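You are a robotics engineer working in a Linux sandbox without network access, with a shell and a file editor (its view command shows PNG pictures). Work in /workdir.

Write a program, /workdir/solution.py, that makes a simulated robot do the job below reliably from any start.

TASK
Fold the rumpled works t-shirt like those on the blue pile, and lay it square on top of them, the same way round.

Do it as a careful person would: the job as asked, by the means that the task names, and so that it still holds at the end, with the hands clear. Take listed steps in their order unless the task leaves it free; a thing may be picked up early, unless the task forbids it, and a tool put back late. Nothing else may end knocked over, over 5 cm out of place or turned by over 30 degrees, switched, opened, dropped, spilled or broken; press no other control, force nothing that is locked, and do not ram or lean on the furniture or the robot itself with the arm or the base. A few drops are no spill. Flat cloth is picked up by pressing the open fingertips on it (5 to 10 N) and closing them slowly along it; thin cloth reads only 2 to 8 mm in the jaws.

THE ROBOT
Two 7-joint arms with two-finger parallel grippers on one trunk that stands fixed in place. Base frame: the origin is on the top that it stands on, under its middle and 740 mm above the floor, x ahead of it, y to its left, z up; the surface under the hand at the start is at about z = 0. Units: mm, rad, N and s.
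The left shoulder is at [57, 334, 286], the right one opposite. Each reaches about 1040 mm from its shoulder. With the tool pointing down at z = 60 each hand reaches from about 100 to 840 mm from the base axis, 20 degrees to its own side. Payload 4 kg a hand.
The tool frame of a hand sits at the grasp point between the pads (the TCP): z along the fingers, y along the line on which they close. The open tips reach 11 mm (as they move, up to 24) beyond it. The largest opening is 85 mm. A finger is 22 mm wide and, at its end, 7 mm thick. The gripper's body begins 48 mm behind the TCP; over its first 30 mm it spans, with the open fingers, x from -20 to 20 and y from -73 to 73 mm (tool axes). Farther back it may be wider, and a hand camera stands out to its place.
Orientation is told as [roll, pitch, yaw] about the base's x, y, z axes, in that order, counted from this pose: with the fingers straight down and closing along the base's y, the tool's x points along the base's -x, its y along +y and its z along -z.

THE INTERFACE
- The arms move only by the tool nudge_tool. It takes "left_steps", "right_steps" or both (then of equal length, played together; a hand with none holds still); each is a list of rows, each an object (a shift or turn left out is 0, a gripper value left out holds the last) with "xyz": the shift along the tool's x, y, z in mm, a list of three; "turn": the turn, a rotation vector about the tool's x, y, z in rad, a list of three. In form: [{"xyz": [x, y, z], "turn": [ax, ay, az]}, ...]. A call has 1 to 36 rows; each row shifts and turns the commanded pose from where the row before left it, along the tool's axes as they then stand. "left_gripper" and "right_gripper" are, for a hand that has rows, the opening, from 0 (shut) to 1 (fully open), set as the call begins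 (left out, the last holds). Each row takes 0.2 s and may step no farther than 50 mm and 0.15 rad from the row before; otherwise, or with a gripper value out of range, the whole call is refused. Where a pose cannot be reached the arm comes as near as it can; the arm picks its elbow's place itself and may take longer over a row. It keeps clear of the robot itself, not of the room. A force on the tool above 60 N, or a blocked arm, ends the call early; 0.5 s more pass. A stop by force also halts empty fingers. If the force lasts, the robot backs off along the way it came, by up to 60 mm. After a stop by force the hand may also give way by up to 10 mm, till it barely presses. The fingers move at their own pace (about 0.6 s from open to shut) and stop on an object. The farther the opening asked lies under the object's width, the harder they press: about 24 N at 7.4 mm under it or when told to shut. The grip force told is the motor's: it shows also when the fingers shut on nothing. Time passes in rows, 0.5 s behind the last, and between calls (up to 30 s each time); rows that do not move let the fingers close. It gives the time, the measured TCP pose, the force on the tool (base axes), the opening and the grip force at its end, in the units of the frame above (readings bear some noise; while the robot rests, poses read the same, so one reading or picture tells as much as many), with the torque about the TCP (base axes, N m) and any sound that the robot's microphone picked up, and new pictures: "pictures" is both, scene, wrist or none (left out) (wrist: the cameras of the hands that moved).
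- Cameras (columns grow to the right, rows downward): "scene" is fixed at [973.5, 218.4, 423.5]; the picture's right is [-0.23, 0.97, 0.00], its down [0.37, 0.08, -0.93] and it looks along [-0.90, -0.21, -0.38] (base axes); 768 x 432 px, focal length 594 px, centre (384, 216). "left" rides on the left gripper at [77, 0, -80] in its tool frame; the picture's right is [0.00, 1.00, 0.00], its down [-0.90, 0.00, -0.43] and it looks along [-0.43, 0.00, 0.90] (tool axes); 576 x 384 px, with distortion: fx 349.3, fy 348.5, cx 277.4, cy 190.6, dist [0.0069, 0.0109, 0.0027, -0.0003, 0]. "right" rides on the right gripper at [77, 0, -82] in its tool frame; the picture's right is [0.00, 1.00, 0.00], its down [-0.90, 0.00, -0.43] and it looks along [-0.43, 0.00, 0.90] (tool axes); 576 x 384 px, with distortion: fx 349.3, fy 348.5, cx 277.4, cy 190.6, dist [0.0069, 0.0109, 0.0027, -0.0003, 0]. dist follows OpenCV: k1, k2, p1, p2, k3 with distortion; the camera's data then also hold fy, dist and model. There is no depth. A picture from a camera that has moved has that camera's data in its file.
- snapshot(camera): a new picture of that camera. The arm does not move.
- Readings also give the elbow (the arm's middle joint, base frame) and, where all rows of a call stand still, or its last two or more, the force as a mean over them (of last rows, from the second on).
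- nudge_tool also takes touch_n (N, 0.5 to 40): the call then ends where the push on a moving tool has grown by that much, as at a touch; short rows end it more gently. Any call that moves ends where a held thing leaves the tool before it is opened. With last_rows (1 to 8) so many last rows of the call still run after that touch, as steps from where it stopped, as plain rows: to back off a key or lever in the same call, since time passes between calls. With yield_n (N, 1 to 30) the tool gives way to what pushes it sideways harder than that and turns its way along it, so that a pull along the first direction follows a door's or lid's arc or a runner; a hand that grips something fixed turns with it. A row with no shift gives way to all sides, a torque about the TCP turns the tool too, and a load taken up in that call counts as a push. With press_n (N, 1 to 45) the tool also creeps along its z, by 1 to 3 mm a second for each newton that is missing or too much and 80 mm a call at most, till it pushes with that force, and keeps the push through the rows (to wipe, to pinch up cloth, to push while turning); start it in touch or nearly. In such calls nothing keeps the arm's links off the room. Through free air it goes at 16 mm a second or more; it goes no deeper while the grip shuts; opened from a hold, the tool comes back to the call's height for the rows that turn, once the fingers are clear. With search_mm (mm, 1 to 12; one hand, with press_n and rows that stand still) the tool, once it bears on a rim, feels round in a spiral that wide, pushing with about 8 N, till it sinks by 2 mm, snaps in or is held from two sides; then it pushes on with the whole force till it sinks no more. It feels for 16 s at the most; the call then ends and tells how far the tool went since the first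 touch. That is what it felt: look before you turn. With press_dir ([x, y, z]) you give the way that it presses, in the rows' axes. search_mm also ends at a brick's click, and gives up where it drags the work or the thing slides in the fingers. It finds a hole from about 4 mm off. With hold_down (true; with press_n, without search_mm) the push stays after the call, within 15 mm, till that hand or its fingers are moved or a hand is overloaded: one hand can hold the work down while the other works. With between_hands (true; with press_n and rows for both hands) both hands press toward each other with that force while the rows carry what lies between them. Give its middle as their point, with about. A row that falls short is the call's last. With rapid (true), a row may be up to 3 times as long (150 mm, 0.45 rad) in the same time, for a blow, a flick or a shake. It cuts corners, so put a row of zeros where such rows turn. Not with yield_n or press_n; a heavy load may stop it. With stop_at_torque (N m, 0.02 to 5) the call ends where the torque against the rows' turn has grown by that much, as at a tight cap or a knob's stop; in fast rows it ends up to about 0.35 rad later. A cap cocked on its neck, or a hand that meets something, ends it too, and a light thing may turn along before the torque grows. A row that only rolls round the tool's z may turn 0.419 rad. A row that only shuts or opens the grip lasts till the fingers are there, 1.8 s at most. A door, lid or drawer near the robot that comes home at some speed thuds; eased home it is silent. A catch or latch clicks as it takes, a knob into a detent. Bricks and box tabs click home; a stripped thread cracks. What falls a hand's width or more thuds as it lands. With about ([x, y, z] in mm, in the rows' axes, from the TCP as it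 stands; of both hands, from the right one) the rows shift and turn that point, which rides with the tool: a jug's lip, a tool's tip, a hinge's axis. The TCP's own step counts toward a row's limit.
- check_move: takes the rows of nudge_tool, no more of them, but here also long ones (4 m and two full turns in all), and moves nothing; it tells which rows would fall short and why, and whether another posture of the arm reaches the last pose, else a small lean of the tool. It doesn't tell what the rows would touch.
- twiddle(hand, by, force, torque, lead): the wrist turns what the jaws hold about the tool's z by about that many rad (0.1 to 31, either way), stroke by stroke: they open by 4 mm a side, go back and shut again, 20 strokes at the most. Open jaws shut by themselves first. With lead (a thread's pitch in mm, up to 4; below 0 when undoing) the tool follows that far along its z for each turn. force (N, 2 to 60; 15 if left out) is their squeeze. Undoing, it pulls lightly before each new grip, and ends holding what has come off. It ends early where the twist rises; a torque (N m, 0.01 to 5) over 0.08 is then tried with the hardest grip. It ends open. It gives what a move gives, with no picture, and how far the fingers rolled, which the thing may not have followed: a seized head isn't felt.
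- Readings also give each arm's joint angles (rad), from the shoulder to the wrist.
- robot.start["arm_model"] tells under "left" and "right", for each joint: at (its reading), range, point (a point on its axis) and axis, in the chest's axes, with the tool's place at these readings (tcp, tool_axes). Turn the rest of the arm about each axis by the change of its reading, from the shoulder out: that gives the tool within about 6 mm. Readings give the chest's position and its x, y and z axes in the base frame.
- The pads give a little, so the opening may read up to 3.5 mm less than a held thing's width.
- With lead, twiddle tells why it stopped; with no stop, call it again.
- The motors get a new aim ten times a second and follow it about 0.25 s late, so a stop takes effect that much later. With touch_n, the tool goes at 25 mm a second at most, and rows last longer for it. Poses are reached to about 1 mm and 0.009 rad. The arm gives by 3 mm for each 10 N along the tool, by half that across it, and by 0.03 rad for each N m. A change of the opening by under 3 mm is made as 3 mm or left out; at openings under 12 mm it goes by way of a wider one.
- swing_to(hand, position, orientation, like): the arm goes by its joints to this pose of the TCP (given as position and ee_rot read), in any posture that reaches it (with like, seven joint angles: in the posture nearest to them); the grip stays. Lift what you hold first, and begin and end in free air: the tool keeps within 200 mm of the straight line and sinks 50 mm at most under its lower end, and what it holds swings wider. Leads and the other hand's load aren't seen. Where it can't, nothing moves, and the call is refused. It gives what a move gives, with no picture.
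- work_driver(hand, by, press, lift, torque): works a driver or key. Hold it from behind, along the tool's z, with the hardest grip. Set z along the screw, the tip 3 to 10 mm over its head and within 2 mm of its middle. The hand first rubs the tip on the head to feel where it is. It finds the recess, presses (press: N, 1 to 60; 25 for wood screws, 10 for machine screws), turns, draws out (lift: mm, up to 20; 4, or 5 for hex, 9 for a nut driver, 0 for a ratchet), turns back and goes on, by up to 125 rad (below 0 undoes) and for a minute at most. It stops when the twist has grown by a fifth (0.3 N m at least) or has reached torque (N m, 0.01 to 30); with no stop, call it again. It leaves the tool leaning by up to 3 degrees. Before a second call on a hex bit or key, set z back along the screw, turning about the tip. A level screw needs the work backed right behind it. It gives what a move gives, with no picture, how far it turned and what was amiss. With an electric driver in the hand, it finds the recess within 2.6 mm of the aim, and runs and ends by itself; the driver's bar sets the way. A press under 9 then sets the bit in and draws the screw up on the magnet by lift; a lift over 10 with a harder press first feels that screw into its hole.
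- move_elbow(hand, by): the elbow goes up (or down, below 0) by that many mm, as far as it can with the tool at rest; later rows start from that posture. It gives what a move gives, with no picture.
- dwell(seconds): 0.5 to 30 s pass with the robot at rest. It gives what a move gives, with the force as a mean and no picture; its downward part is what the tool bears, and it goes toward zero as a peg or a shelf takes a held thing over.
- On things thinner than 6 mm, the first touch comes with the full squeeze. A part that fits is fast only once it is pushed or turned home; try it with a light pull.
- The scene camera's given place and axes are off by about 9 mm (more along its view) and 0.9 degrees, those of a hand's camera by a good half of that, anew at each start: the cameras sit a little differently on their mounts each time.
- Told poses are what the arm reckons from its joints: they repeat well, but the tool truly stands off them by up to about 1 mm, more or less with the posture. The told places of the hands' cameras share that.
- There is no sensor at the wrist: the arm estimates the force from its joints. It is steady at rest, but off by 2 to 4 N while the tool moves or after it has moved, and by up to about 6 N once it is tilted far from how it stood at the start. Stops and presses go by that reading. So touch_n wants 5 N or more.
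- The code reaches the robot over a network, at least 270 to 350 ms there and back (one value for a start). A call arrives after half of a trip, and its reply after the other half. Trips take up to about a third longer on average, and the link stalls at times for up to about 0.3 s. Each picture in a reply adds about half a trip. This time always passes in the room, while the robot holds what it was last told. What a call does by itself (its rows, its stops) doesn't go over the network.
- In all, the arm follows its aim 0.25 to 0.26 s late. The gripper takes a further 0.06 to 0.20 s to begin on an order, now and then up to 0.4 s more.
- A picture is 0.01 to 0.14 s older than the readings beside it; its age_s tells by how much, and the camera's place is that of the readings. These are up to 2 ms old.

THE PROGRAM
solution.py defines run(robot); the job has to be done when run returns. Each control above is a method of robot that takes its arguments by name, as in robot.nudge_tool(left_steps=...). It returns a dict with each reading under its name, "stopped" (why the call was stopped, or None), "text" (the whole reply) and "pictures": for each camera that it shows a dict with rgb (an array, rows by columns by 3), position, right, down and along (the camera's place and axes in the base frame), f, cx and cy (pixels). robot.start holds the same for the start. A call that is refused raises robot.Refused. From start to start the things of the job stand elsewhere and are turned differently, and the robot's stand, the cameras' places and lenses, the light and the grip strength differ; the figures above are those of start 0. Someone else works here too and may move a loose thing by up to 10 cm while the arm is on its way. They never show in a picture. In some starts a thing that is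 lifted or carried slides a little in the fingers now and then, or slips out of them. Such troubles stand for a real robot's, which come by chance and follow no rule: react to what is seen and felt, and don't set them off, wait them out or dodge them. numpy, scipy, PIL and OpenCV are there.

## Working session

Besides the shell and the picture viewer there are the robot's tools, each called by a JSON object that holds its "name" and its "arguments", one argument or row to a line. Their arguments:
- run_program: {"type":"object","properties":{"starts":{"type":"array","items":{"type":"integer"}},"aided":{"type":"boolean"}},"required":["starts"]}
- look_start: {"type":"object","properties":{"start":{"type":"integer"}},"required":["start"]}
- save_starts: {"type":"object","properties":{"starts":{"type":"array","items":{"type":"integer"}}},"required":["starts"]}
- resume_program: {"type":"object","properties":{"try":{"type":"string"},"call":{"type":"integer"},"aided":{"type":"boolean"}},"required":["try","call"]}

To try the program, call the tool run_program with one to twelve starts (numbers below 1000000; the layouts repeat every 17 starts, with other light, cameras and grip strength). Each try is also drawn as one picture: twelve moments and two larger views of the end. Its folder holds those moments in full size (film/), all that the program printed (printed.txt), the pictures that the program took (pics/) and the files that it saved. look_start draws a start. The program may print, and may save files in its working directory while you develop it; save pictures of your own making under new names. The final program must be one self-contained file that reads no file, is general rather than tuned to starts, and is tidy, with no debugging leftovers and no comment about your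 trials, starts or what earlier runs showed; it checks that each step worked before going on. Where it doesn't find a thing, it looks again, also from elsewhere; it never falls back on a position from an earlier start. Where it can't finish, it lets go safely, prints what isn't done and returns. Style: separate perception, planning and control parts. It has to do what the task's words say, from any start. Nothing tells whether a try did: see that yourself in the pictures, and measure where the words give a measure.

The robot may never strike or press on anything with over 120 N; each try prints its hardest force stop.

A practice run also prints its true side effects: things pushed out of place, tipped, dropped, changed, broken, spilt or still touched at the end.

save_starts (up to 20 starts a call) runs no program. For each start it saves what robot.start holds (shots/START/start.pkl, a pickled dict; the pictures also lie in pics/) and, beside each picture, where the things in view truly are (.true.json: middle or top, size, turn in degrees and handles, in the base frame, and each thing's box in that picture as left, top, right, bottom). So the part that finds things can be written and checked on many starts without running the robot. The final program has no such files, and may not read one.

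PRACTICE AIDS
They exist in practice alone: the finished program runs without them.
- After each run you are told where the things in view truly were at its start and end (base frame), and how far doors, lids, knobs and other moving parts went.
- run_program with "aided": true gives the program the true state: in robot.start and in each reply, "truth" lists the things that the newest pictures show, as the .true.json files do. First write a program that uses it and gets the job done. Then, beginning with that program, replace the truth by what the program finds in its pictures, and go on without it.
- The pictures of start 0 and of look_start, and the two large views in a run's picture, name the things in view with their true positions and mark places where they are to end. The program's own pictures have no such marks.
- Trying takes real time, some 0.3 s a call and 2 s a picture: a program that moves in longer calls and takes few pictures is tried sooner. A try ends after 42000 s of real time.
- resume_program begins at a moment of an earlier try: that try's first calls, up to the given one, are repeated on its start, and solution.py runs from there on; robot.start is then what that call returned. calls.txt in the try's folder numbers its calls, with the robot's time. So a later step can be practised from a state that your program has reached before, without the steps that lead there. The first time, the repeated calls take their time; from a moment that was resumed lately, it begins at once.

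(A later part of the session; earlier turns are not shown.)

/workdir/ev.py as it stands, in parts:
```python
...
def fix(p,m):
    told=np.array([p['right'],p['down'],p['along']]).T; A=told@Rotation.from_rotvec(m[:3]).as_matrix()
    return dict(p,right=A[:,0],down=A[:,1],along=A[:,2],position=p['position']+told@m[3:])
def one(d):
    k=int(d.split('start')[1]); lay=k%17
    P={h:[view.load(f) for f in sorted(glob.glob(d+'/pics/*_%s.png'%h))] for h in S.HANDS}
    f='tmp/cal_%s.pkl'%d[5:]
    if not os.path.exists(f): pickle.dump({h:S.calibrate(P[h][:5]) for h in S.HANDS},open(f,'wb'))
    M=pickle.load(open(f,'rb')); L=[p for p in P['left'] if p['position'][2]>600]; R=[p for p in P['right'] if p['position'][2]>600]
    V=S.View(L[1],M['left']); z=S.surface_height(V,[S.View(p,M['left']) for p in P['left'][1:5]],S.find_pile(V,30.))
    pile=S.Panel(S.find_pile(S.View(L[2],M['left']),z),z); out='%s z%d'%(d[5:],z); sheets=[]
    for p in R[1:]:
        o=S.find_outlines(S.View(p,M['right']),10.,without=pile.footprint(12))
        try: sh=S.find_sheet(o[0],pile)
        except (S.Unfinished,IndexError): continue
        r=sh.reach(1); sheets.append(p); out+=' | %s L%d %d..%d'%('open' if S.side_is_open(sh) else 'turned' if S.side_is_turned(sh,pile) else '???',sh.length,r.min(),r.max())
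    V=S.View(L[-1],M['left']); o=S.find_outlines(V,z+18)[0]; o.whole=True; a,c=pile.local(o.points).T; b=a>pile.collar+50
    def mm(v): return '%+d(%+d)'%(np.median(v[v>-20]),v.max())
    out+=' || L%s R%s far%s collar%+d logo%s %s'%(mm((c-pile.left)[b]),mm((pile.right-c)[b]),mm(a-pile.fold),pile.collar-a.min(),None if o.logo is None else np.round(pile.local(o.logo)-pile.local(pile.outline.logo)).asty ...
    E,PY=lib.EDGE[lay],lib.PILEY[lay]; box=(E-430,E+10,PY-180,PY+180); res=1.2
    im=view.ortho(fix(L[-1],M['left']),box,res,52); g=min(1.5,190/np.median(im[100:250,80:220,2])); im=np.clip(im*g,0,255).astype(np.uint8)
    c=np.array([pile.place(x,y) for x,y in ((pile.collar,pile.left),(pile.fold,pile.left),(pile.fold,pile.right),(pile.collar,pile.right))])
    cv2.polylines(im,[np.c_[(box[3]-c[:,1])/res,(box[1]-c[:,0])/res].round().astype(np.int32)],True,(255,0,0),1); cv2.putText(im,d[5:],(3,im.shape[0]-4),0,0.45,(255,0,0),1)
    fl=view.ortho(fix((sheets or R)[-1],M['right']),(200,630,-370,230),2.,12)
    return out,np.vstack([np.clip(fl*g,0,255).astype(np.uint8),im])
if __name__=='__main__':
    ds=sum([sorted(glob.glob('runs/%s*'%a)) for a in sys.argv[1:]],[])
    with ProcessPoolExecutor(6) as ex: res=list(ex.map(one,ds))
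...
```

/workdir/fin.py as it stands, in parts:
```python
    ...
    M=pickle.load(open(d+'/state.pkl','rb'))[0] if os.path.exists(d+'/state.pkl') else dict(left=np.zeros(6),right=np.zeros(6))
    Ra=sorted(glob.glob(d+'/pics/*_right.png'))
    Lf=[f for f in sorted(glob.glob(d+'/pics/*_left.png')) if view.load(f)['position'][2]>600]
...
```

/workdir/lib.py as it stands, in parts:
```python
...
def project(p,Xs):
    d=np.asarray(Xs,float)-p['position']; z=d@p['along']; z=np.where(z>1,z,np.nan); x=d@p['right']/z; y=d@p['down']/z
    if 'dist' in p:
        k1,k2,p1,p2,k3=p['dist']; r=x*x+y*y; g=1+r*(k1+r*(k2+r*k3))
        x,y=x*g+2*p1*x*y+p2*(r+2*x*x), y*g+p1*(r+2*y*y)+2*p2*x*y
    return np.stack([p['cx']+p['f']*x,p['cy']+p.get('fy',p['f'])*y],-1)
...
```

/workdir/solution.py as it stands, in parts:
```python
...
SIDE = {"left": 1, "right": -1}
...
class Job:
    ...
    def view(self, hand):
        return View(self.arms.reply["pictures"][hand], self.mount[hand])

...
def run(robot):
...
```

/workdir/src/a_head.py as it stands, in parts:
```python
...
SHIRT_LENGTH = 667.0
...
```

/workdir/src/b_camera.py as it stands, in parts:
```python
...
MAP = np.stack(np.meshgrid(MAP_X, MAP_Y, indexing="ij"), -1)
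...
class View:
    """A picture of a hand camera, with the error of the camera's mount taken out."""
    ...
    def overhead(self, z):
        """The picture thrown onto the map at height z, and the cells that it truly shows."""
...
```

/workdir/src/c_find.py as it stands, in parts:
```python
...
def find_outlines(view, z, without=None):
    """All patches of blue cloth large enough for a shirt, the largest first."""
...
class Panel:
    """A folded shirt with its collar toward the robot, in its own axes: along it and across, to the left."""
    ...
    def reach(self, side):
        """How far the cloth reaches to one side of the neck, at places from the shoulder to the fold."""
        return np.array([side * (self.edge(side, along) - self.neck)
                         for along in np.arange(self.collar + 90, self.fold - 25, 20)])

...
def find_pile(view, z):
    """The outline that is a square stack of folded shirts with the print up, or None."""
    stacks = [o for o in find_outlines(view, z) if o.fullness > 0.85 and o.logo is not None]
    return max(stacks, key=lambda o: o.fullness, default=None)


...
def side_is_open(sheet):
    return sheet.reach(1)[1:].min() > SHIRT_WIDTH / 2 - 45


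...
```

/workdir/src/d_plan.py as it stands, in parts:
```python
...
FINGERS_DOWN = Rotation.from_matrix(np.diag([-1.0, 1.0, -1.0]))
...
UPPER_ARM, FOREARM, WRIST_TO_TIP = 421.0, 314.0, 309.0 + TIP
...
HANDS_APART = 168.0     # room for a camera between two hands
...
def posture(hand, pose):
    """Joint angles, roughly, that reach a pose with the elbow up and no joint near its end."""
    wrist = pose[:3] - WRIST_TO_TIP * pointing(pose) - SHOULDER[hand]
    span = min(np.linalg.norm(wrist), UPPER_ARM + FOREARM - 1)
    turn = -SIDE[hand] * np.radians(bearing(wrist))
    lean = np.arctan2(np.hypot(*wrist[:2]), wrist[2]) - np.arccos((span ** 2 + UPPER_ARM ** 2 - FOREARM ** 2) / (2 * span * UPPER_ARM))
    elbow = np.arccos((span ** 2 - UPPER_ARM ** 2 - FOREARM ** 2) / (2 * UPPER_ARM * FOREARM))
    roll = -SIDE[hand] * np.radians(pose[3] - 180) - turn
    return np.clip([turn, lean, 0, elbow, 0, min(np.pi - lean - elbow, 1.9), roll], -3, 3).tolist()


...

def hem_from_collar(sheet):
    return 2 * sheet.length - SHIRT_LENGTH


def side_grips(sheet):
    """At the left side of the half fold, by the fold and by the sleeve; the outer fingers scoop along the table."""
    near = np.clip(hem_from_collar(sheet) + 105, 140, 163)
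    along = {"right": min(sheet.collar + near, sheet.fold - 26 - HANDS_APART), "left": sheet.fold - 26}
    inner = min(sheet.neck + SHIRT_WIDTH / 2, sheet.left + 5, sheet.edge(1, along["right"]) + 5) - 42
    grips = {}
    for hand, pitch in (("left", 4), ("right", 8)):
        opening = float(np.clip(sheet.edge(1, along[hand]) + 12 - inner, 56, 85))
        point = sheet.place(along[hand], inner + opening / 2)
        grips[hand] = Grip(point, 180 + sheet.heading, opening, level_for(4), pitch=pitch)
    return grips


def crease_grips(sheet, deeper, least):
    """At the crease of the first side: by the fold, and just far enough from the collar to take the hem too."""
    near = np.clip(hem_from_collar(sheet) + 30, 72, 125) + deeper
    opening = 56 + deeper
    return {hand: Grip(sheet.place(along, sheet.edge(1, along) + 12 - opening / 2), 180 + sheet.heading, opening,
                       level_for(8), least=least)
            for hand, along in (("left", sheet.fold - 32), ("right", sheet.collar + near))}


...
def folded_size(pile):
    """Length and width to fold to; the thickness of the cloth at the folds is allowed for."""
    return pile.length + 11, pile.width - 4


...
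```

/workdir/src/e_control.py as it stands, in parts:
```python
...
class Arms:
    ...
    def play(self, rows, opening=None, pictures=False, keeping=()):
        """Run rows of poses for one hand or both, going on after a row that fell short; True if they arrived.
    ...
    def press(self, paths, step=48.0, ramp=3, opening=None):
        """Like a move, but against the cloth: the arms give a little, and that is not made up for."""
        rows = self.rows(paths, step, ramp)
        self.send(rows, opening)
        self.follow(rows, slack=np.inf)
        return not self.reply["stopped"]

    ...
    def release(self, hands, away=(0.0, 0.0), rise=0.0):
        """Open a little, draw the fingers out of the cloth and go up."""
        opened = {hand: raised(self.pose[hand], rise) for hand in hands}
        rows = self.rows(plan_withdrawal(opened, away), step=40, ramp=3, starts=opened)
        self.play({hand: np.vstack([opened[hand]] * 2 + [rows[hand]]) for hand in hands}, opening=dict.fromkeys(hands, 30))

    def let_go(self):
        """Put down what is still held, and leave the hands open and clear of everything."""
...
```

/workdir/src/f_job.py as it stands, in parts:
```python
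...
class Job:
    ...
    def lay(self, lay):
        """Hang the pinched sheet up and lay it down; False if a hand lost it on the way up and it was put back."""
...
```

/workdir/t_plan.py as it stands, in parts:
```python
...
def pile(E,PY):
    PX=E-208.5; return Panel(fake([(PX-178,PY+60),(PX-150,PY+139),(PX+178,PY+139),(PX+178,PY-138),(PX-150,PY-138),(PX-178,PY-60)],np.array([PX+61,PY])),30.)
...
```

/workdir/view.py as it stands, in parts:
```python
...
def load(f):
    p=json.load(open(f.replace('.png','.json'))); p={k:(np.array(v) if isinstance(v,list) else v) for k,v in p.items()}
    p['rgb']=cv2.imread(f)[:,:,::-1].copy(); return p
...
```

```bash
cd /workdir && python3 - <<'EOF'
def edit(p,pairs):
    s=open(p).read()
    for a,b in pairs:
        assert s.count(a)==1,(p,a,s.count(a))
        s=s.replace(a,b)
    open(p,'w').write(s)
edit('src/d_plan.py',[('''    lean = np.arctan2(np.hypot(*wrist[:2]), wrist[2]) - np.arccos((span ** 2 + UPPER_ARM ** 2 - FOREARM ** 2) / (2 * span * UPPER_ARM))
''','''    lift = np.arccos((span ** 2 + UPPER_ARM ** 2 - FOREARM ** 2) / (2 * span * UPPER_ARM))
    lean = np.arctan2(np.hypot(*wrist[:2]), wrist[2]) - lift
''')])
edit('src/e_control.py',[('''        self.play({hand: np.vstack([opened[hand]] * 2 + [rows[hand]]) for hand in hands}, opening=dict.fromkeys(hands, 30))
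''','''        self.play({hand: np.vstack([opened[hand]] * 2 + [rows[hand]]) for hand in hands},
                  opening=dict.fromkeys(hands, 30))
''')])
EOF
./build.sh; cat > replay.py <<'EOF'
# stand-in robot: exact moves, pictures replayed from an earlier try
import sys,glob,numpy as np,view,traceback
from scipy.spatial.transform import Rotation as R
import solution as S
class Refused(Exception): pass
class Fake:
    Refused=Refused
    def __init__(s,d,lose=None,force=None,order=None):
        s.P={h:[view.load(f) for f in sorted(glob.glob(d+'/pics/*_%s.png'%h))] for h in S.HANDS}
        s.P['right'][-1]=dict(s.P['right'][-3],rgb=np.full_like(s.P['right'][0]['rgb'],128)); s.P['left'][-1]=s.P['left'][-3]
        if order: order(s.P)
        s.p={h:np.array([450.,280*S.SIDE[h],290]) for h in S.HANDS}; s.R={h:S.FINGERS_DOWN for h in S.HANDS}; s.w=dict(left=85,right=85); s.n=0; s.lose=lose; s.force=force
        s.start=s.reply(S.HANDS)
    def reply(s,pics=(),stopped=None):
        r={'stopped':stopped,'text':'','pictures':{h:(s.P[h].pop(0) if len(s.P[h])>1 else s.P[h][0]) for h in pics}}
        for h in S.HANDS: r.update({h+'_position':s.p[h].copy(),h+'_ee_rot':(s.R[h]*S.FINGERS_DOWN.inv()).as_euler('xyz'),h+'_grip_width':s.w[h]})
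        return r
    def note(s,rows):
        s.n+=1; who=[f.name for f in traceback.extract_stack() if f.name in vars(S.Job) or f.name in vars(S.Arms)]
        if V and V[0]<=s.n<=V[1]: print(s.n,'.'.join(who[1:-1]),rows,*[(np.round(s.p[h]).astype(int).tolist(),round(s.w[h])) for h in S.HANDS])
    def swing_to(s,hand,position,orientation,like):
        s.p[hand]=np.array(position); s.R[hand]=R.from_euler('xyz',orientation)*S.FINGERS_DOWN; s.note(0); return s.reply()
    def nudge_tool(s,pictures=None,**k):
        hs=[h for h in S.HANDS if h+'_steps' in k]; assert len({len(k[h+'_steps']) for h in hs})==1; cut=s.n+1 in (s.lose,s.force)
        for h in hs:
            rows=k[h+'_steps']; assert 1<=len(rows)<=36
            for r in rows[:len(rows)//2 if cut else None]:
                assert np.linalg.norm(r['xyz'])<=50 and np.linalg.norm(r['turn'])<=0.15
                s.p[h]=s.p[h]+s.R[h].apply(r['xyz']); s.R[h]=s.R[h]*R.from_rotvec(r['turn'])
            if h+'_gripper' in k: s.w[h]=max(7,85*k[h+'_gripper'])
        if s.n+1==s.lose: s.w['right']=0
        s.note(len(rows)); return s.reply(hs if pictures else (),'force' if s.n==s.force else 'lost' if cut else None)
d='runs/037_start20'
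V=(56,99); S.run(Fake(d))
print('--- loss in the hoist'); V=(31,38); S.run(Fake(d,lose=32))
print('--- force stop in the drape'); V=(58,99); S.run(Fake(d,force=59))
EOF
python3 replay.py
```

```text
56 lay_on_pile.lay.carry.move.play 11 ([578, 46, 392], 7) ([338, 29, 394], 7)
57 lay_on_pile.lay.carry.move.play 14 ([604, 332, 542], 7) ([373, 296, 538], 7)
58 lay_on_pile.lay.carry.move.play 9 ([613, 480, 317], 7) ([373, 458, 308], 7)
59 lay_on_pile.lay.carry.move.play 10 ([618, 244, 72], 7) ([375, 238, 71], 7)
60 lay_on_pile.lay.release.play 7 ([618, 221, 179], 30) ([374, 214, 176], 30)
61 inspect.travel 0 ([618, 221, 179], 30) ([292, -145, 564], 30)
62 inspect.travel 0 ([342, 373, 564], 30) ([292, -145, 564], 30)
63 inspect.travel.move.play 2 ([342, 373, 564], 85) ([292, -145, 564], 85)
Done: the shirt lies folded on the pile.
--- loss in the hoist
31 fold_in_half.lay.carry.move.play 11 ([379, 155, 401], 7) ([379, -296, 401], 7)
32 fold_in_half.lay.carry.move.play 16 ([374, 156, 694], 7) ([375, -297, 695], 0)
33 fold_in_half.lay.carry.move.play 17 ([452, 119, 38], 7) ([377, -328, 38], 0)
34 fold_in_half.lay.release.play 7 ([452, 119, 128], 30) ([377, -328, 128], 30)
35 fold_in_half.seek.travel 0 ([342, 373, 564], 30) ([377, -328, 128], 30)
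36 fold_in_half.seek.travel 0 ([342, 373, 564], 30) ([388, -108, 564], 30)
37 fold_in_half.seek.travel.move.play 2 ([342, 373, 564], 85) ([388, -108, 564], 85)
38 fold_in_half.take.travel 0 ([342, 373, 564], 85) ([284, 13, 190], 85)
Not done: the shirt is not neatly folded on the pile; the corners of the hem do not show.
--- force stop in the drape
58 lay_on_pile.lay.carry.move.play 9 ([613, 480, 317], 7) ([373, 458, 308], 7)
59 lay_on_pile.lay.carry.move.play 10 ([616, 381, 177], 7) ([374, 369, 170], 7)
Not done: the shirt is not neatly folded on the pile; an arm was held up while it laid the shirt down.
60 carry.move.play 4 ([616, 381, 112], 7) ([374, 369, 105], 7)
61 release.play 7 ([616, 387, 205], 30) ([373, 374, 200], 30)
62 move.play 1 ([616, 387, 235], 85) ([373, 374, 230], 85)
```

{"name": "run_program", "arguments": {
  "starts": [102,104,106,108,113,115],
  "aided": false
}}

```text
start 102: the program ran to its end; ended at 193 s after 63 calls; force stops 0; side effects: none; picture: runs/038_start102/film.png
truly, at the start (base frame, mm): works t-shirt middle [460.0, 43.0, 12.0], its own corners (two of the hem, then the upper outer ends) [[426.0, 261.0, 2.0], [362.0, -232.0, 2.0], [508.0, 23.0, 34.0], [608.0, 26.0, 28.0]], the middle of its top edge [281.0, 155.0, 2.0], 37% lying open; folded works t-shirt middle [477.0, 524.0, 29.0], turned 91.0 degrees; folded works t-shirt middle [459.0, 519.0, 9.0], turned 89.0 degrees
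truly, at the end (base frame, mm): works t-shirt middle [495.0, 520.0, 52.0], its own corners (two of the hem, then the upper outer ends) [[372.0, 504.0, 41.0], [361.0, 578.0, 48.0], [452.0, 493.0, 40.0], [455.0, 557.0, 44.0]], the middle of its top edge [305.0, 514.0, 43.0], 29% lying open
Done: the shirt lies folded on the pile.

start 104: the program ran to its end; ended at 187 s after 62 calls; force stops 0; side effects: none; picture: runs/038_start104/film.png
truly, at the start (base frame, mm): works t-shirt middle [434.0, -26.0, 12.0], its own corners (two of the hem, then the upper outer ends) [[326.0, 166.0, 2.0], [437.0, -319.0, 2.0], [486.0, -29.0, 34.0], [579.0, 8.0, 28.0]], the middle of its top edge [227.0, 16.0, 2.0], 37% lying open; folded works t-shirt middle [476.0, 424.0, 29.0], turned 91.0 degrees; folded works t-shirt middle [459.0, 419.0, 9.0], turned 89.0 degrees
truly, at the end (base frame, mm): works t-shirt middle [487.0, 421.0, 53.0], its own corners (two of the hem, then the upper outer ends) [[372.0, 404.0, 42.0], [344.0, 469.0, 45.0], [417.0, 397.0, 40.0], [456.0, 441.0, 50.0]], the middle of its top edge [319.0, 418.0, 41.0], 27% lying open
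Done: the shirt lies folded on the pile.

start 106: the program ran to its end; ended at 206 s after 66 calls; force stops 0; side effects: none; picture: runs/038_start106/film.png
truly, at the start (base frame, mm): works t-shirt middle [325.0, -102.0, 12.0], its own corners (two of the hem, then the upper outer ends) [[245.0, 103.0, 2.0], [288.0, -393.0, 2.0], [376.0, -112.0, 34.0], [473.0, -88.0, 28.0]], the middle of its top edge [126.0, -32.0, 2.0], 37% lying open; folded works t-shirt middle [377.0, 374.0, 29.0], turned 91.0 degrees; folded works t-shirt middle [359.0, 369.0, 9.0], turned 89.0 degrees
truly, at the end (base frame, mm): works t-shirt middle [393.0, 371.0, 52.0], its own corners (two of the hem, then the upper outer ends) [[262.0, 391.0, 41.0], [237.0, 431.0, 41.0], [365.0, 350.0, 40.0], [339.0, 396.0, 44.0]], the middle of its top edge [211.0, 375.0, 41.0], 27% lying open
Done: the shirt lies folded on the pile.

start 108: the program ran to its end; ended at 192 s after 60 calls; force stops 0; side effects: none; picture: runs/038_start108/film.png
truly, at the start (base frame, mm): works t-shirt middle [427.0, -88.0, 12.0], its own corners (two of the hem, then the upper outer ends) [[368.0, 124.0, 2.0], [360.0, -373.0, 2.0], [477.0, -103.0, 34.0], [576.0, -89.0, 28.0]], the middle of its top edge [237.0, 3.0, 2.0], 37% lying open; folded works t-shirt middle [477.0, 374.0, 29.0], turned 91.0 degrees; folded works t-shirt middle [459.0, 369.0, 9.0], turned 89.0 degrees
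truly, at the end (base frame, mm): works t-shirt middle [492.0, 376.0, 53.0], its own corners (two of the hem, then the upper outer ends) [[366.0, 357.0, 41.0], [341.0, 436.0, 41.0], [458.0, 336.0, 40.0], [467.0, 392.0, 44.0]], the middle of its top edge [310.0, 371.0, 41.0], 27% lying open
Done: the shirt lies folded on the pile.

start 113: the program ran to its end; ended at 195 s after 63 calls; force stops 0; side effects: none; picture: runs/038_start113/film.png
truly, at the start (base frame, mm): works t-shirt middle [353.0, -70.0, 12.0], its own corners (two of the hem, then the upper outer ends) [[312.0, 146.0, 2.0], [262.0, -349.0, 2.0], [400.0, -89.0, 34.0], [501.0, -84.0, 28.0]], the middle of its top edge [170.0, 36.0, 2.0], 37% lying open; folded works t-shirt middle [376.0, 374.0, 29.0], turned 91.0 degrees; folded works t-shirt middle [359.0, 369.0, 9.0], turned 89.0 degrees
truly, at the end (base frame, mm): works t-shirt middle [394.0, 370.0, 52.0], its own corners (two of the hem, then the upper outer ends) [[251.0, 367.0, 40.0], [245.0, 420.0, 41.0], [344.0, 330.0, 40.0], [388.0, 380.0, 47.0]], the middle of its top edge [202.0, 376.0, 41.0], 29% lying open
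Done: the shirt lies folded on the pile.

start 115: the program ran to its end; ended at 222 s after 70 calls; force stops 0; side effects: none; picture: runs/038_start115/film.png
truly, at the start (base frame, mm): works t-shirt middle [370.0, 29.0, 12.0], its own corners (two of the hem, then the upper outer ends) [[242.0, 209.0, 2.0], [405.0, -261.0, 2.0], [421.0, 32.0, 34.0], [510.0, 79.0, 28.0]], the middle of its top edge [160.0, 49.0, 2.0], 37% lying open; folded works t-shirt middle [426.0, 474.0, 29.0], turned 91.0 degrees; folded works t-shirt middle [409.0, 469.0, 9.0], turned 89.0 degrees
truly, at the end (base frame, mm): works t-shirt middle [449.0, 467.0, 52.0], its own corners (two of the hem, then the upper outer ends) [[322.0, 466.0, 46.0], [304.0, 513.0, 48.0], [403.0, 433.0, 40.0], [447.0, 475.0, 44.0]], the middle of its top edge [268.0, 478.0, 41.0], 28% lying open
Done: the shirt lies folded on the pile.
```

```bash
cd /workdir && python3 ev.py 038 && cat runs/038_start115/calls.txt | tail -45 | cut -c1-150 | head -30
```

```text
038_start102 z30 | open L376 241..276 | turned L378 124..134 || L+2(+6) R+6(+12) far+4(+11) collar+4 logo[ -5 -16] []
038_start104 z30 | open L379 232..254 | turned L381 113..123 || L-3(+0) R+0(+8) far-1(+9) collar+14 logo[-10  -3] []
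038_start106 z30 | open L360 235..251 | turned L361 111..118 || L-2(+0) R-5(+1) far-2(+3) collar+4 logo[ 0 -5] []
038_start108 z30 | ??? L388 50..189 | open L357 240..268 | turned L361 111..125 || L+2(+5) R-6(+2) far+0(+10) collar+0 logo[ 5 -1] []
038_start113 z30 | open L363 225..243 | turned L368 113..127 || L+7(+9) R+0(+4) far+0(+3) collar+7 logo[0 3] []
038_start115 z30 | open L373 222..242 | turned L376 108..126 | turned L377 108..123 || L+1(+3) R+4(+9) far+0(+9) collar+3 logo[-5  1] []
26 83.5 s nudge_tool
27 85.0 s nudge_tool
28 88.0 s nudge_tool
29 92.0 s nudge_tool
30 95.8 s nudge_tool
31 98.9 s nudge_tool
32 101.6 s nudge_tool
33 106.1 s swing_to
34 114.2 s swing_to
35 116.4 s nudge_tool
36 120.2 s swing_to
37 124.0 s swing_to
38 125.3 s nudge_tool
39 127.4 s nudge_tool
40 128.8 s nudge_tool
41 130.5 s nudge_tool
42 133.4 s nudge_tool
43 135.9 s nudge_tool
44 140.9 s swing_to
45 145.5 s swing_to
46 147.1 s nudge_tool
47 151.7 s swing_to
48 156.3 s swing_to
49 157.5 s nudge_tool
50 159.7 s nudge_tool
51 161.1 s nudge_tool
52 162.8 s nudge_tool
53 166.6 s nudge_tool
54 171.0 s swing_to
55 175.0 s swing_to
```

View /workdir/tmp/m.png

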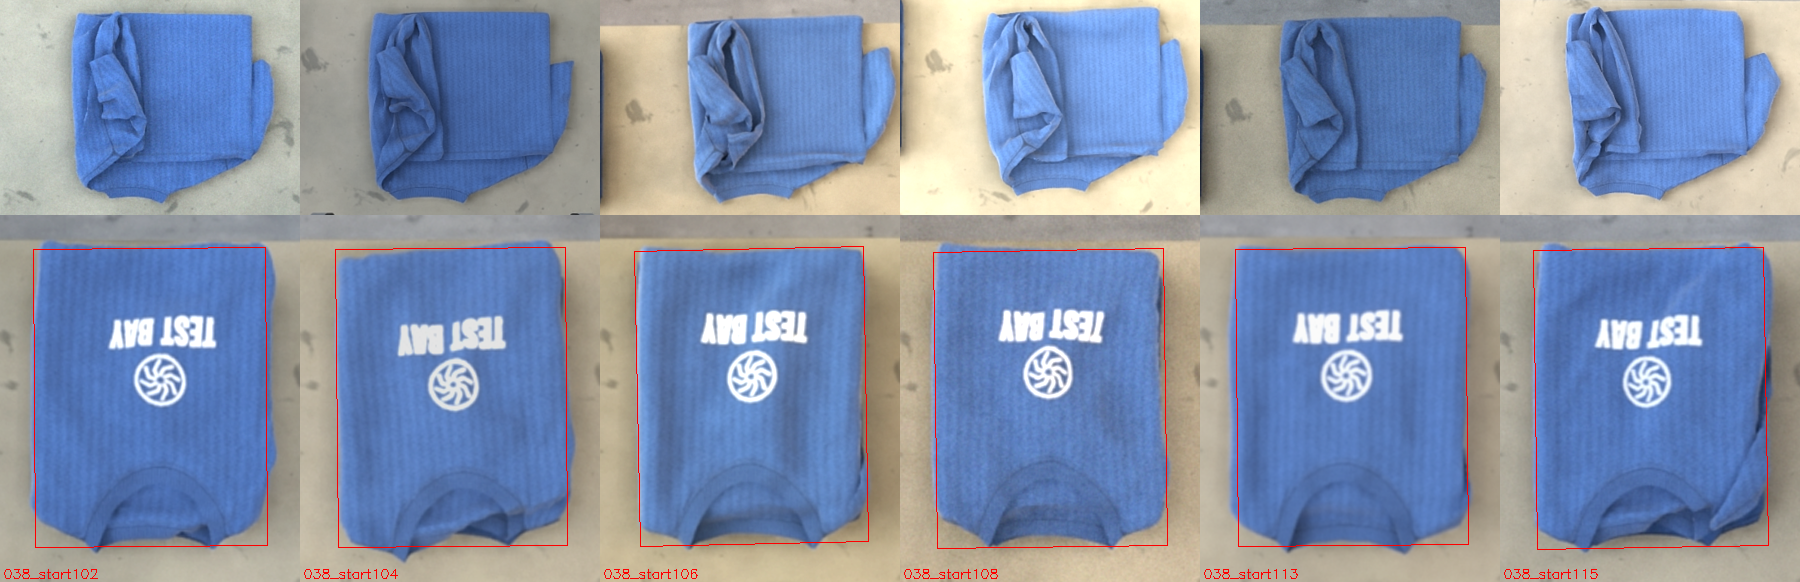

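```bash
cd /workdir && python3 - <<'EOF'
import cv2,numpy as np,glob
ims=[]
for k in (102,104,115):
    f=cv2.imread('runs/038_start%d/film.png'%k); ims.append(f)
print(f.shape)
h=f.shape[0]; w=f.shape[1]
cv2.imwrite('tmp/m.png',np.vstack([cv2.resize(i[int(h*0.58):],None,fx=1400/w,fy=1400/w,interpolation=cv2.INTER_AREA) for i in ims[1:]]))
EOF
python3 - <<'EOF'
import re,glob,ast
for f in sorted(glob.glob('/workdir/runs/0[23]*/log.txt')):
    L=open(f).read().splitlines()
    idx=[i for i,l in enumerate(L) if 'fold_in_half.lay.carry' in l and i+1<len(L) and 'cloth' in L[i+1]]
    p=[l for l in L if 'panel z8' in l]
    if len(idx)<4 or not p: continue
    idx=idx[-4:]; out=[]
    for i in idx:
        hx=[ast.literal_eval(m) for m in re.findall(r'\| [lr] (\[[^\]]*\])',L[i])]
        n=ast.literal_eval(re.search(r'neck (\[[^\]]*\])',L[i+1]).group(1)); out.append((hx,n))
    g=[l for l in L[:idx[0]] if 'pinch.press[1]' in l][-1]; gx=[ast.literal_eval(m)[0] for m in re.findall(r'\| [lr] (\[[^\]]*\])',g)]
    m=re.search(r'collar (\d+) fold (\d+) len (\d+)',p[0]); k=int(re.search(r'start(\d+)',f).group(1))
    print(f[14:-8].ljust(12),'lay%2d'%(k%17),'grip',gx,'top: hand',out[1][0][0][0],out[1][0][0][2],'neck',int(out[1][1][0]),int(out[1][1][2]),'| turn: hand',out[2][0][0][0],'neck',int(out[2][1][0]),'| end hand',out[3][0][0][0],'neck',int(out[3][1][0]),'| collar,fold,L',*m.groups())
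EOF
```

```text
(1000, 1280, 3)
020_start18  lay 1 grip [242, 276] top: hand 219 721 neck 235 64 | turn: hand 575 neck 256 | end hand 301 neck 239 | collar,fold,L 235 590 355
020_start19  lay 2 grip [350, 416] top: hand 232 722 neck 248 58 | turn: hand 594 neck 256 | end hand 324 neck 235 | collar,fold,L 224 600 376
020_start22  lay 5 grip [413, 386] top: hand 236 722 neck 247 62 | turn: hand 592 neck 264 | end hand 321 neck 246 | collar,fold,L 235 601 366
020_start28  lay11 grip [334, 248] top: hand 217 722 neck 223 60 | turn: hand 577 neck 246 | end hand 307 neck 224 | collar,fold,L 217 583 366
020_start29  lay12 grip [243, 361] top: hand 236 722 neck 249 66 | turn: hand 592 neck 272 | end hand 321 neck 253 | collar,fold,L 248 605 357
020_start31  lay14 grip [382, 296] top: hand 236 722 neck 258 64 | turn: hand 594 neck 272 | end hand 321 neck 253 | collar,fold,L 246 604 358
030_start23  lay 6 grip [390, 354] top: hand 240 722 neck 257 66 | turn: hand 592 neck 276 | end hand 317 neck 256 | collar,fold,L 250 601 351
030_start24  lay 7 grip [257, 265] top: hand 221 722 neck 235 61 | turn: hand 578 neck 255 | end hand 306 neck 240 | collar,fold,L 232 592 360
030_start35  lay 1 grip [238, 280] top: hand 219 722 neck 239 62 | turn: hand 578 neck 254 | end hand 304 neck 233 | collar,fold,L 222 590 368
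030_start39  lay 5 grip [414, 383] top: hand 233 722 neck 250 58 | turn: hand 593 neck 256 | end hand 323 neck 241 | collar,fold,L 233 600 367
030_start46  lay12 grip [242, 364] top: hand 234 722 neck 250 66 | turn: hand 593 neck 269 | end hand 321 neck 248 | collar,fold,L 238 603 365
030_start48  lay14 grip [382, 295] top: hand 234 722 neck 290 65 | turn: hand 594 neck 276 | end hand 323 neck 260 | collar,fold,L 251 607 356
037_start20  lay 3 grip [454, 379] top: hand 232 722 neck 253 64 | turn: hand 594 neck 263 | end hand 325 neck 252 | collar,fold,L 244 608 364
037_start25  lay 8 grip [435, 442] top: hand 233 722 neck 266 65 | turn: hand 594 neck 272 | end hand 324 neck 262 | collar,fold,L 257 615 358
037_start26  lay 9 grip [287, 346] top: hand 214 721 neck 234 63 | turn: hand 578 neck 251 | end hand 310 neck 238 | collar,fold,L 230 593 363
037_start27  lay10 grip [399, 337] top: hand 231 722 neck 247 65 | turn: hand 594 neck 266 | end hand 326 neck 256 | collar,fold,L 246 610 364
037_start32  lay15 grip [342, 255] top: hand 213 722 neck 235 63 | turn: hand 578 neck 247 | end hand 309 neck 234 | collar,fold,L 223 589 365
037_start33  lay16 grip [407, 304] top: hand 228 722 neck 244 64 | turn: hand 593 neck 264 | end hand 328 neck 248 | collar,fold,L 237 603 366
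```

View /workdir/tmp/m.png

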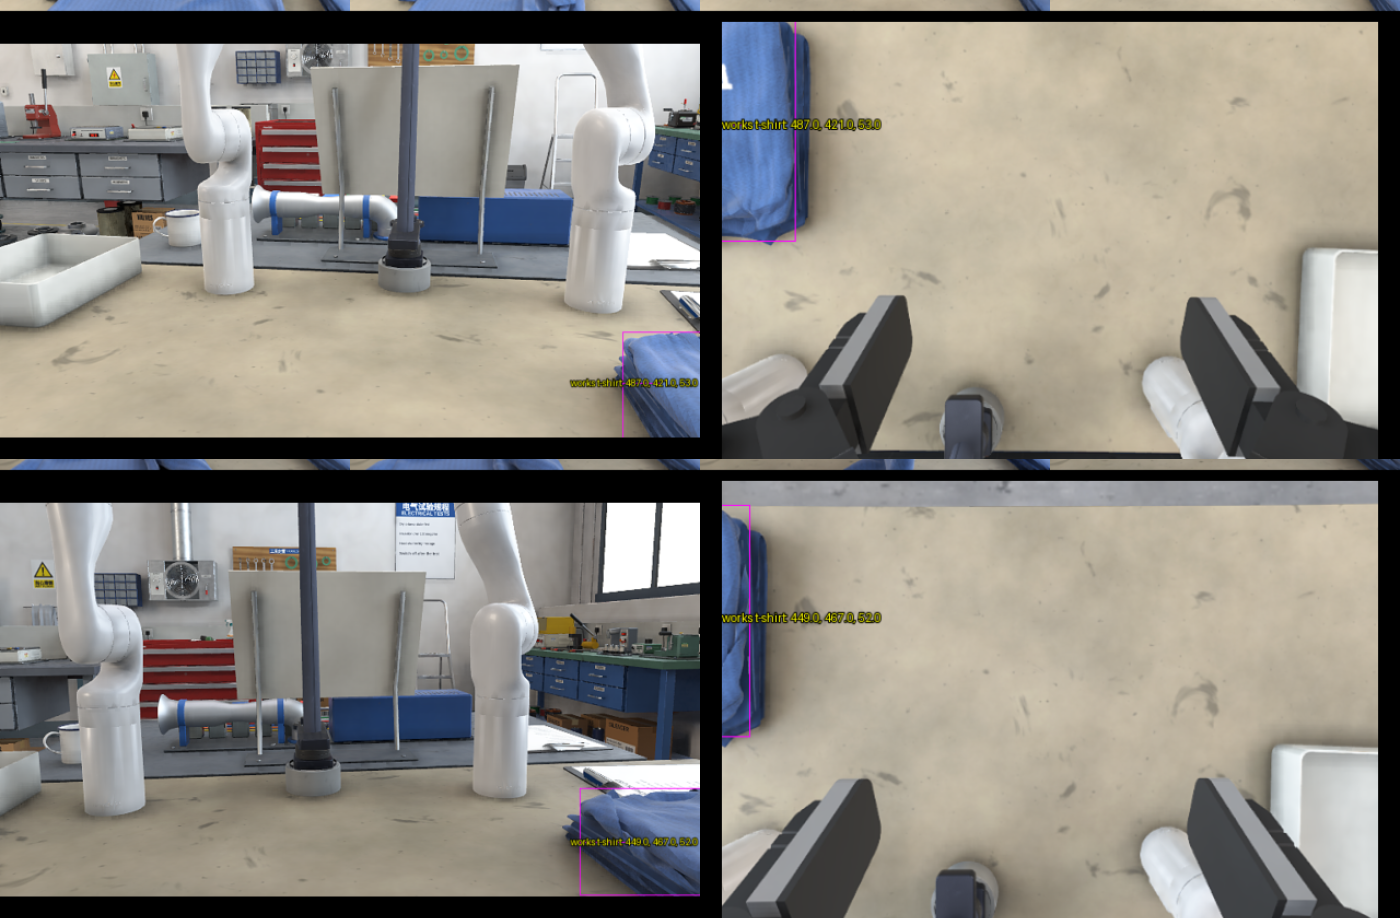

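```bash
cd /workdir && cat > t_hem.py <<'EOF'
import ev,sys,glob,pickle,cv2,numpy as np,view
S=ev.S
def strip(p,M,sh,lat=(250,-250),al=(0,150),res=1.0):
    A,C=np.meshgrid(np.arange(al[1],al[0],-res),np.arange(lat[0],lat[1],-res),indexing='ij')
    X=(np.stack([A+sh.collar,C+sh.neck],-1)@sh.axes); uv=view.project(ev.fix(p,M),np.dstack([X,np.full(A.shape,8.)])).astype(np.float32)
    return cv2.remap(p['rgb'],uv[...,0],uv[...,1],cv2.INTER_CUBIC)
rows=[]
for d in sum([sorted(glob.glob('runs/%s*'%a)) for a in sys.argv[1:]],[]):
    M=pickle.load(open('tmp/cal_%s.pkl'%d[5:],'rb'))['right']
    R=[p for p in map(view.load,sorted(glob.glob(d+'/pics/*_right.png'))) if p['position'][2]>600]; ims=[]
    for p in R[2:]:
        o=[o for o in S.find_outlines(S.View(p,M),10.) if o.middle[1]<150]
        if not o: continue
        try: sh=S.Panel(o[0],10.)
        except S.Unfinished: continue
        if abs(sh.length-368)>22 or sh.outline.fullness<0.8: continue
        if not (S.side_is_open(sh) or sh.reach(1).min()>95): continue
        im=strip(p,M,sh,lat=(260,-260) if S.side_is_open(sh) else (140,-100)); im=np.clip(im*(200/np.median(im[:30,100:200,2])),0,255).astype(np.uint8)
        h=int(150-(2*sh.length-667)); im[h,::6]=(255,0,0); im[h,1::6]=(255,0,0); cv2.putText(im,'%s L%d'%(d[5:],sh.length),(2,12),0,0.4,(255,255,255),1); ims.append(im)
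    rows.append(np.hstack(ims[:2]))
h=(len(rows)+1)//2
while len(rows)<2*h: rows.append(rows[0]*0)
cv2.imwrite('tmp/m.png',np.hstack([np.vstack(rows[:h]),np.vstack(rows[h:])])[:,:,::-1])
EOF
python3 t_hem.py 037 038
```

```text
Traceback (most recent call last):
  File "/workdir/t_hem.py", line 23, in <module>
    cv2.imwrite('tmp/m.png',np.hstack([np.vstack(rows[:h]),np.vstack(rows[h:])])[:,:,::-1])
                                                           ~~~~~~~~~^^^^^^^^^^
ValueError: all the input array dimensions except for the concatenation axis must match exactly, but along dimension 1, the array at index 0 has size 760 and the array at index 5 has size 520
```

View /workdir/tmp/m.png

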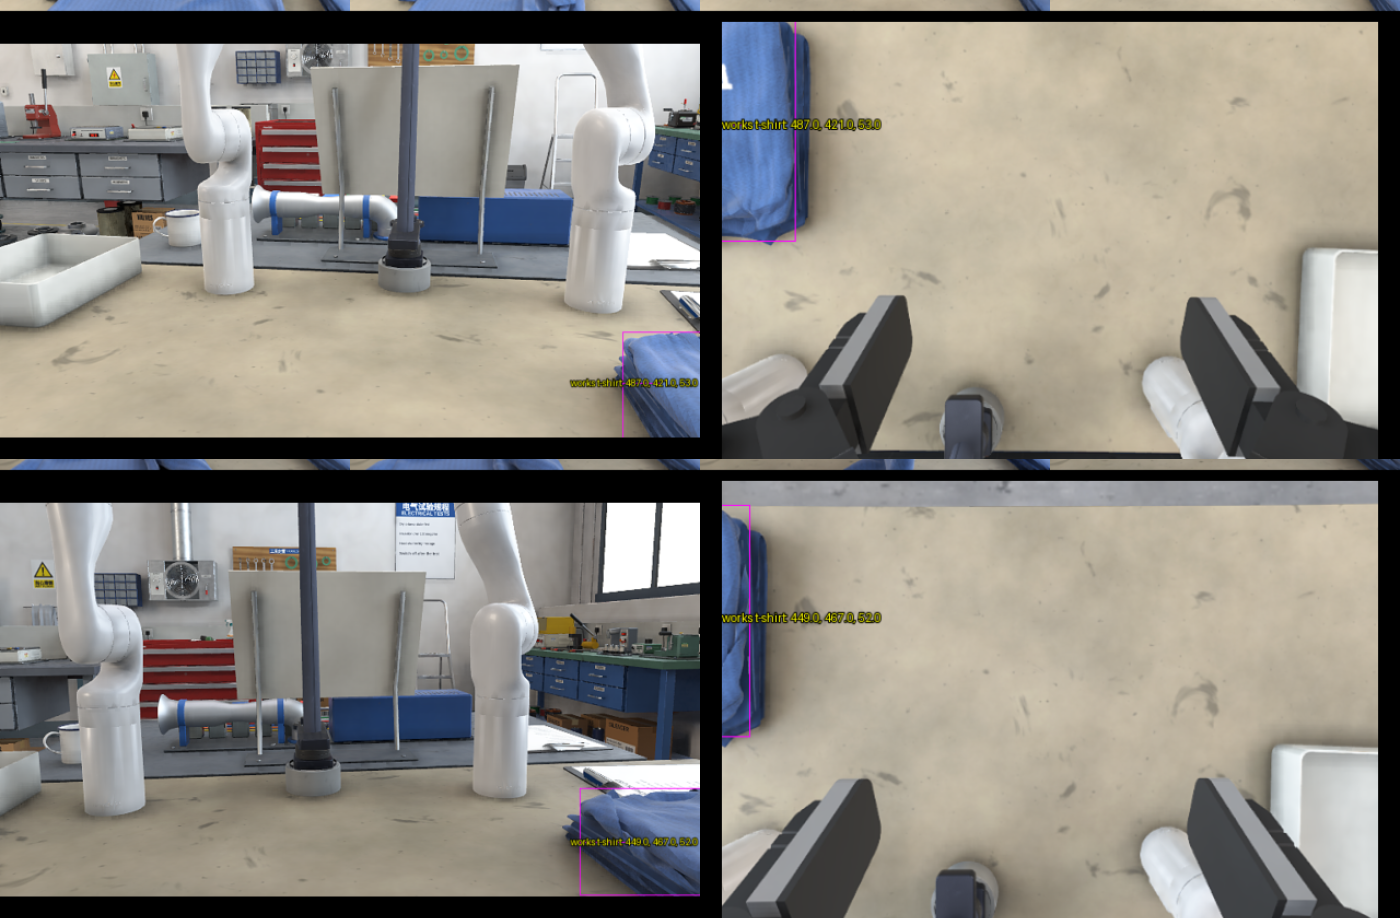

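```bash
cd /workdir && sed -i 's/ or sh.outline.fullness<0.8//; s/rows.append(np.hstack(ims\[:2\]))/r=np.hstack(ims[:2]); rows.append(np.pad(r,((0,0),(0,760-r.shape[1]),(0,0))))/' t_hem.py && rm tmp/m.png && python3 t_hem.py 037 038 && ls -la tmp/m.png
```

```text
-rw-r--r-- 1 agent agent 1814372 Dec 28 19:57 tmp/m.png
```

View /workdir/tmp/m.png

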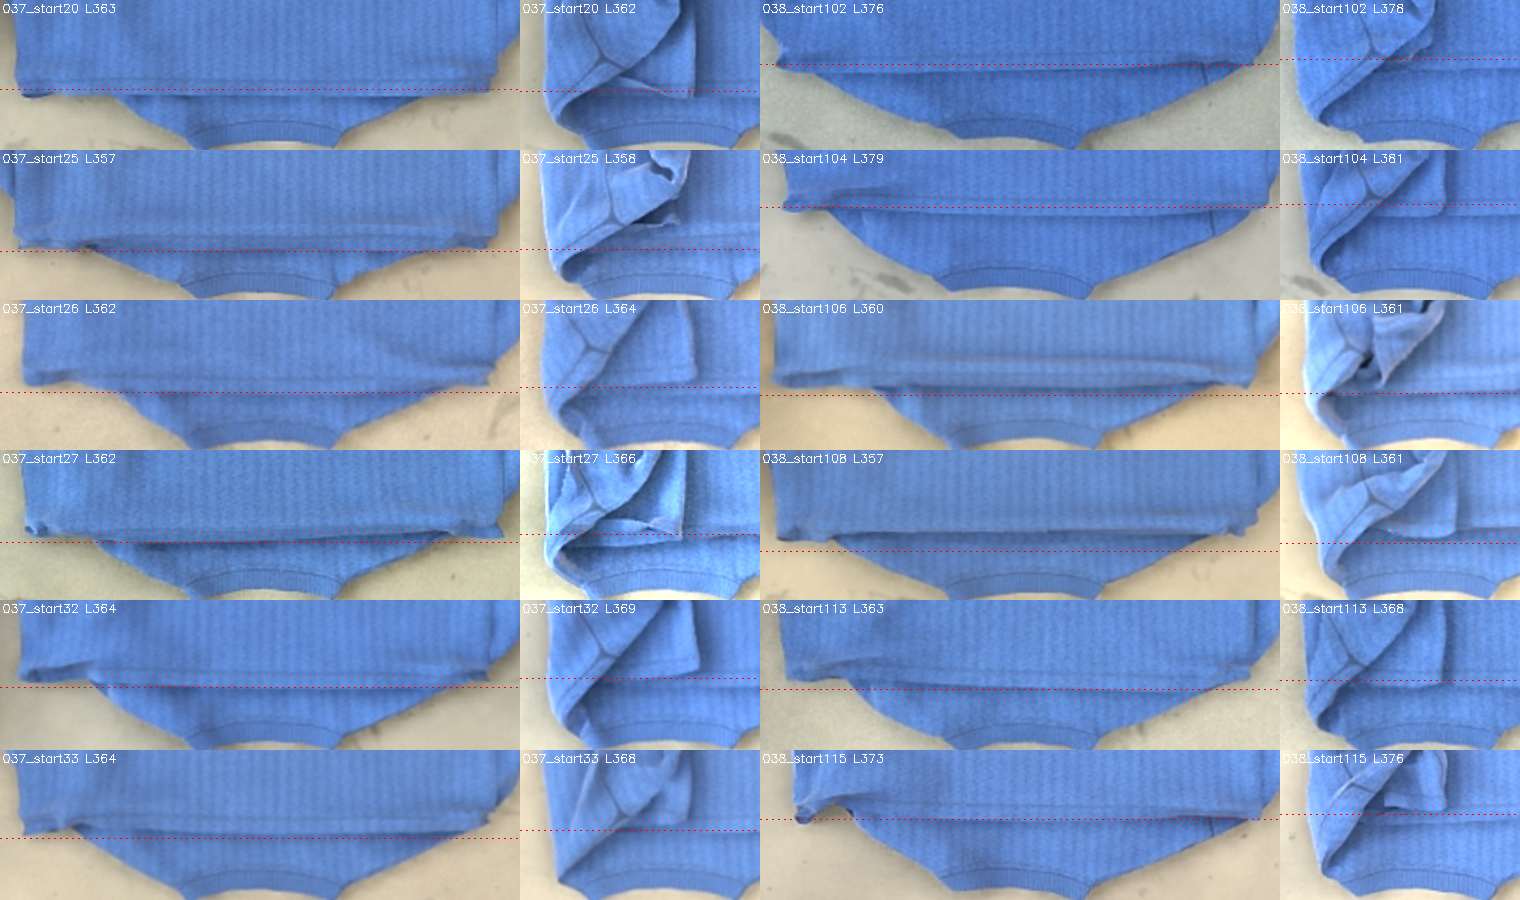

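```bash
cd /workdir && python3 - <<'EOF'
def edit(p,pairs):
    s=open(p).read()
    for a,b in pairs:
        assert s.count(a)==1,(p,a,s.count(a))
        s=s.replace(a,b)
    open(p,'w').write(s)
edit('src/d_plan.py',[
('''def hem_from_collar(sheet):
    return 2 * sheet.length - SHIRT_LENGTH


def side_grips(sheet):''','''def hem_along(sheet, pile):
    """Where the hem lies on the half fold: as far from the fold as the hands laid it."""
    return sheet.fold - (SHIRT_LENGTH - folded_size(pile)[0])


def side_grips(sheet, pile):'''),
('''    near = np.clip(hem_from_collar(sheet) + 105, 140, 163)
    along = {"right": min(sheet.collar + near, sheet.fold - 26 - HANDS_APART), "left": sheet.fold - 26}
''','''    near = np.clip(hem_along(sheet, pile) + 97, sheet.collar + 140, sheet.collar + 163)
    along = {"right": min(near, sheet.fold - 26 - HANDS_APART), "left": sheet.fold - 26}
'''),
('''def crease_grips(sheet, deeper, least):
    """At the crease of the first side: by the fold, and just far enough from the collar to take the hem too."""
    near = np.clip(hem_from_collar(sheet) + 30, 72, 125) + deeper
''','''def crease_grips(sheet, pile, deeper, least):
    """At the crease of the first side: by the fold, and just far enough from the collar to take the hem too.

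    Held any farther from it, the collar would droop and land turned under.
    """
    near = np.clip(hem_along(sheet, pile) + 20 + deeper / 2, sheet.collar + 76, sheet.collar + 104)
'''),
('("right", sheet.collar + near))','("right", near))'),
])
edit('src/f_job.py',[('side_grips(sheet)','side_grips(sheet, self.pile)'),('crease_grips(sheet, deeper','crease_grips(sheet, self.pile, deeper')])
EOF
./build.sh; cat > t_col.py <<'EOF'
import ev,sys,glob,pickle,cv2,numpy as np,view
S=ev.S
def patch(V,z,pile,mid,al=(-30,130),lat=140):
    rgb=V.overhead(z)[0]; A,C=np.meshgrid(np.arange(al[0],al[1],2.),np.arange(-lat,lat+1,2.),indexing='ij')
    X=np.stack([A+pile.collar,C+mid],-1)@pile.axes; c=((X-S.MAP[0,0])/2).astype(np.float32)
    return cv2.remap(rgb,c[...,1],c[...,0],cv2.INTER_LINEAR)
ims=[]
for d in sum([sorted(glob.glob('runs/%s*'%a)) for a in sys.argv[1:]],[]):
    M=pickle.load(open('tmp/cal_%s.pkl'%d[5:],'rb'))['left']
    L=[p for p in map(view.load,sorted(glob.glob(d+'/pics/*_left.png'))) if p['position'][2]>600]
    V0=S.View(L[2],M); pile=S.Panel(S.find_pile(V0,30.),30.); mid=(pile.left+pile.right)/2
    a=patch(V0,30.,pile,mid); b=patch(S.View(L[-1],M),48.,pile,mid)
    n=lambda im:np.clip((im[...,2]/np.median(im[60:,40:100,2])-0.45)*330,0,255).astype(np.uint8)
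    im=cv2.resize(np.vstack([n(a)[::-1,::-1],n(b)[::-1,::-1]]),None,fx=2,fy=2); cv2.putText(im,d[5:],(2,12),0,0.4,255,1); ims.append(im)
while len(ims)%6: ims.append(ims[0]*0)
cv2.imwrite('tmp/m.png',np.vstack([np.hstack(ims[i:i+6]) for i in range(0,len(ims),6)]))
EOF
python3 t_col.py 037 038
```

```text
(no output)
```

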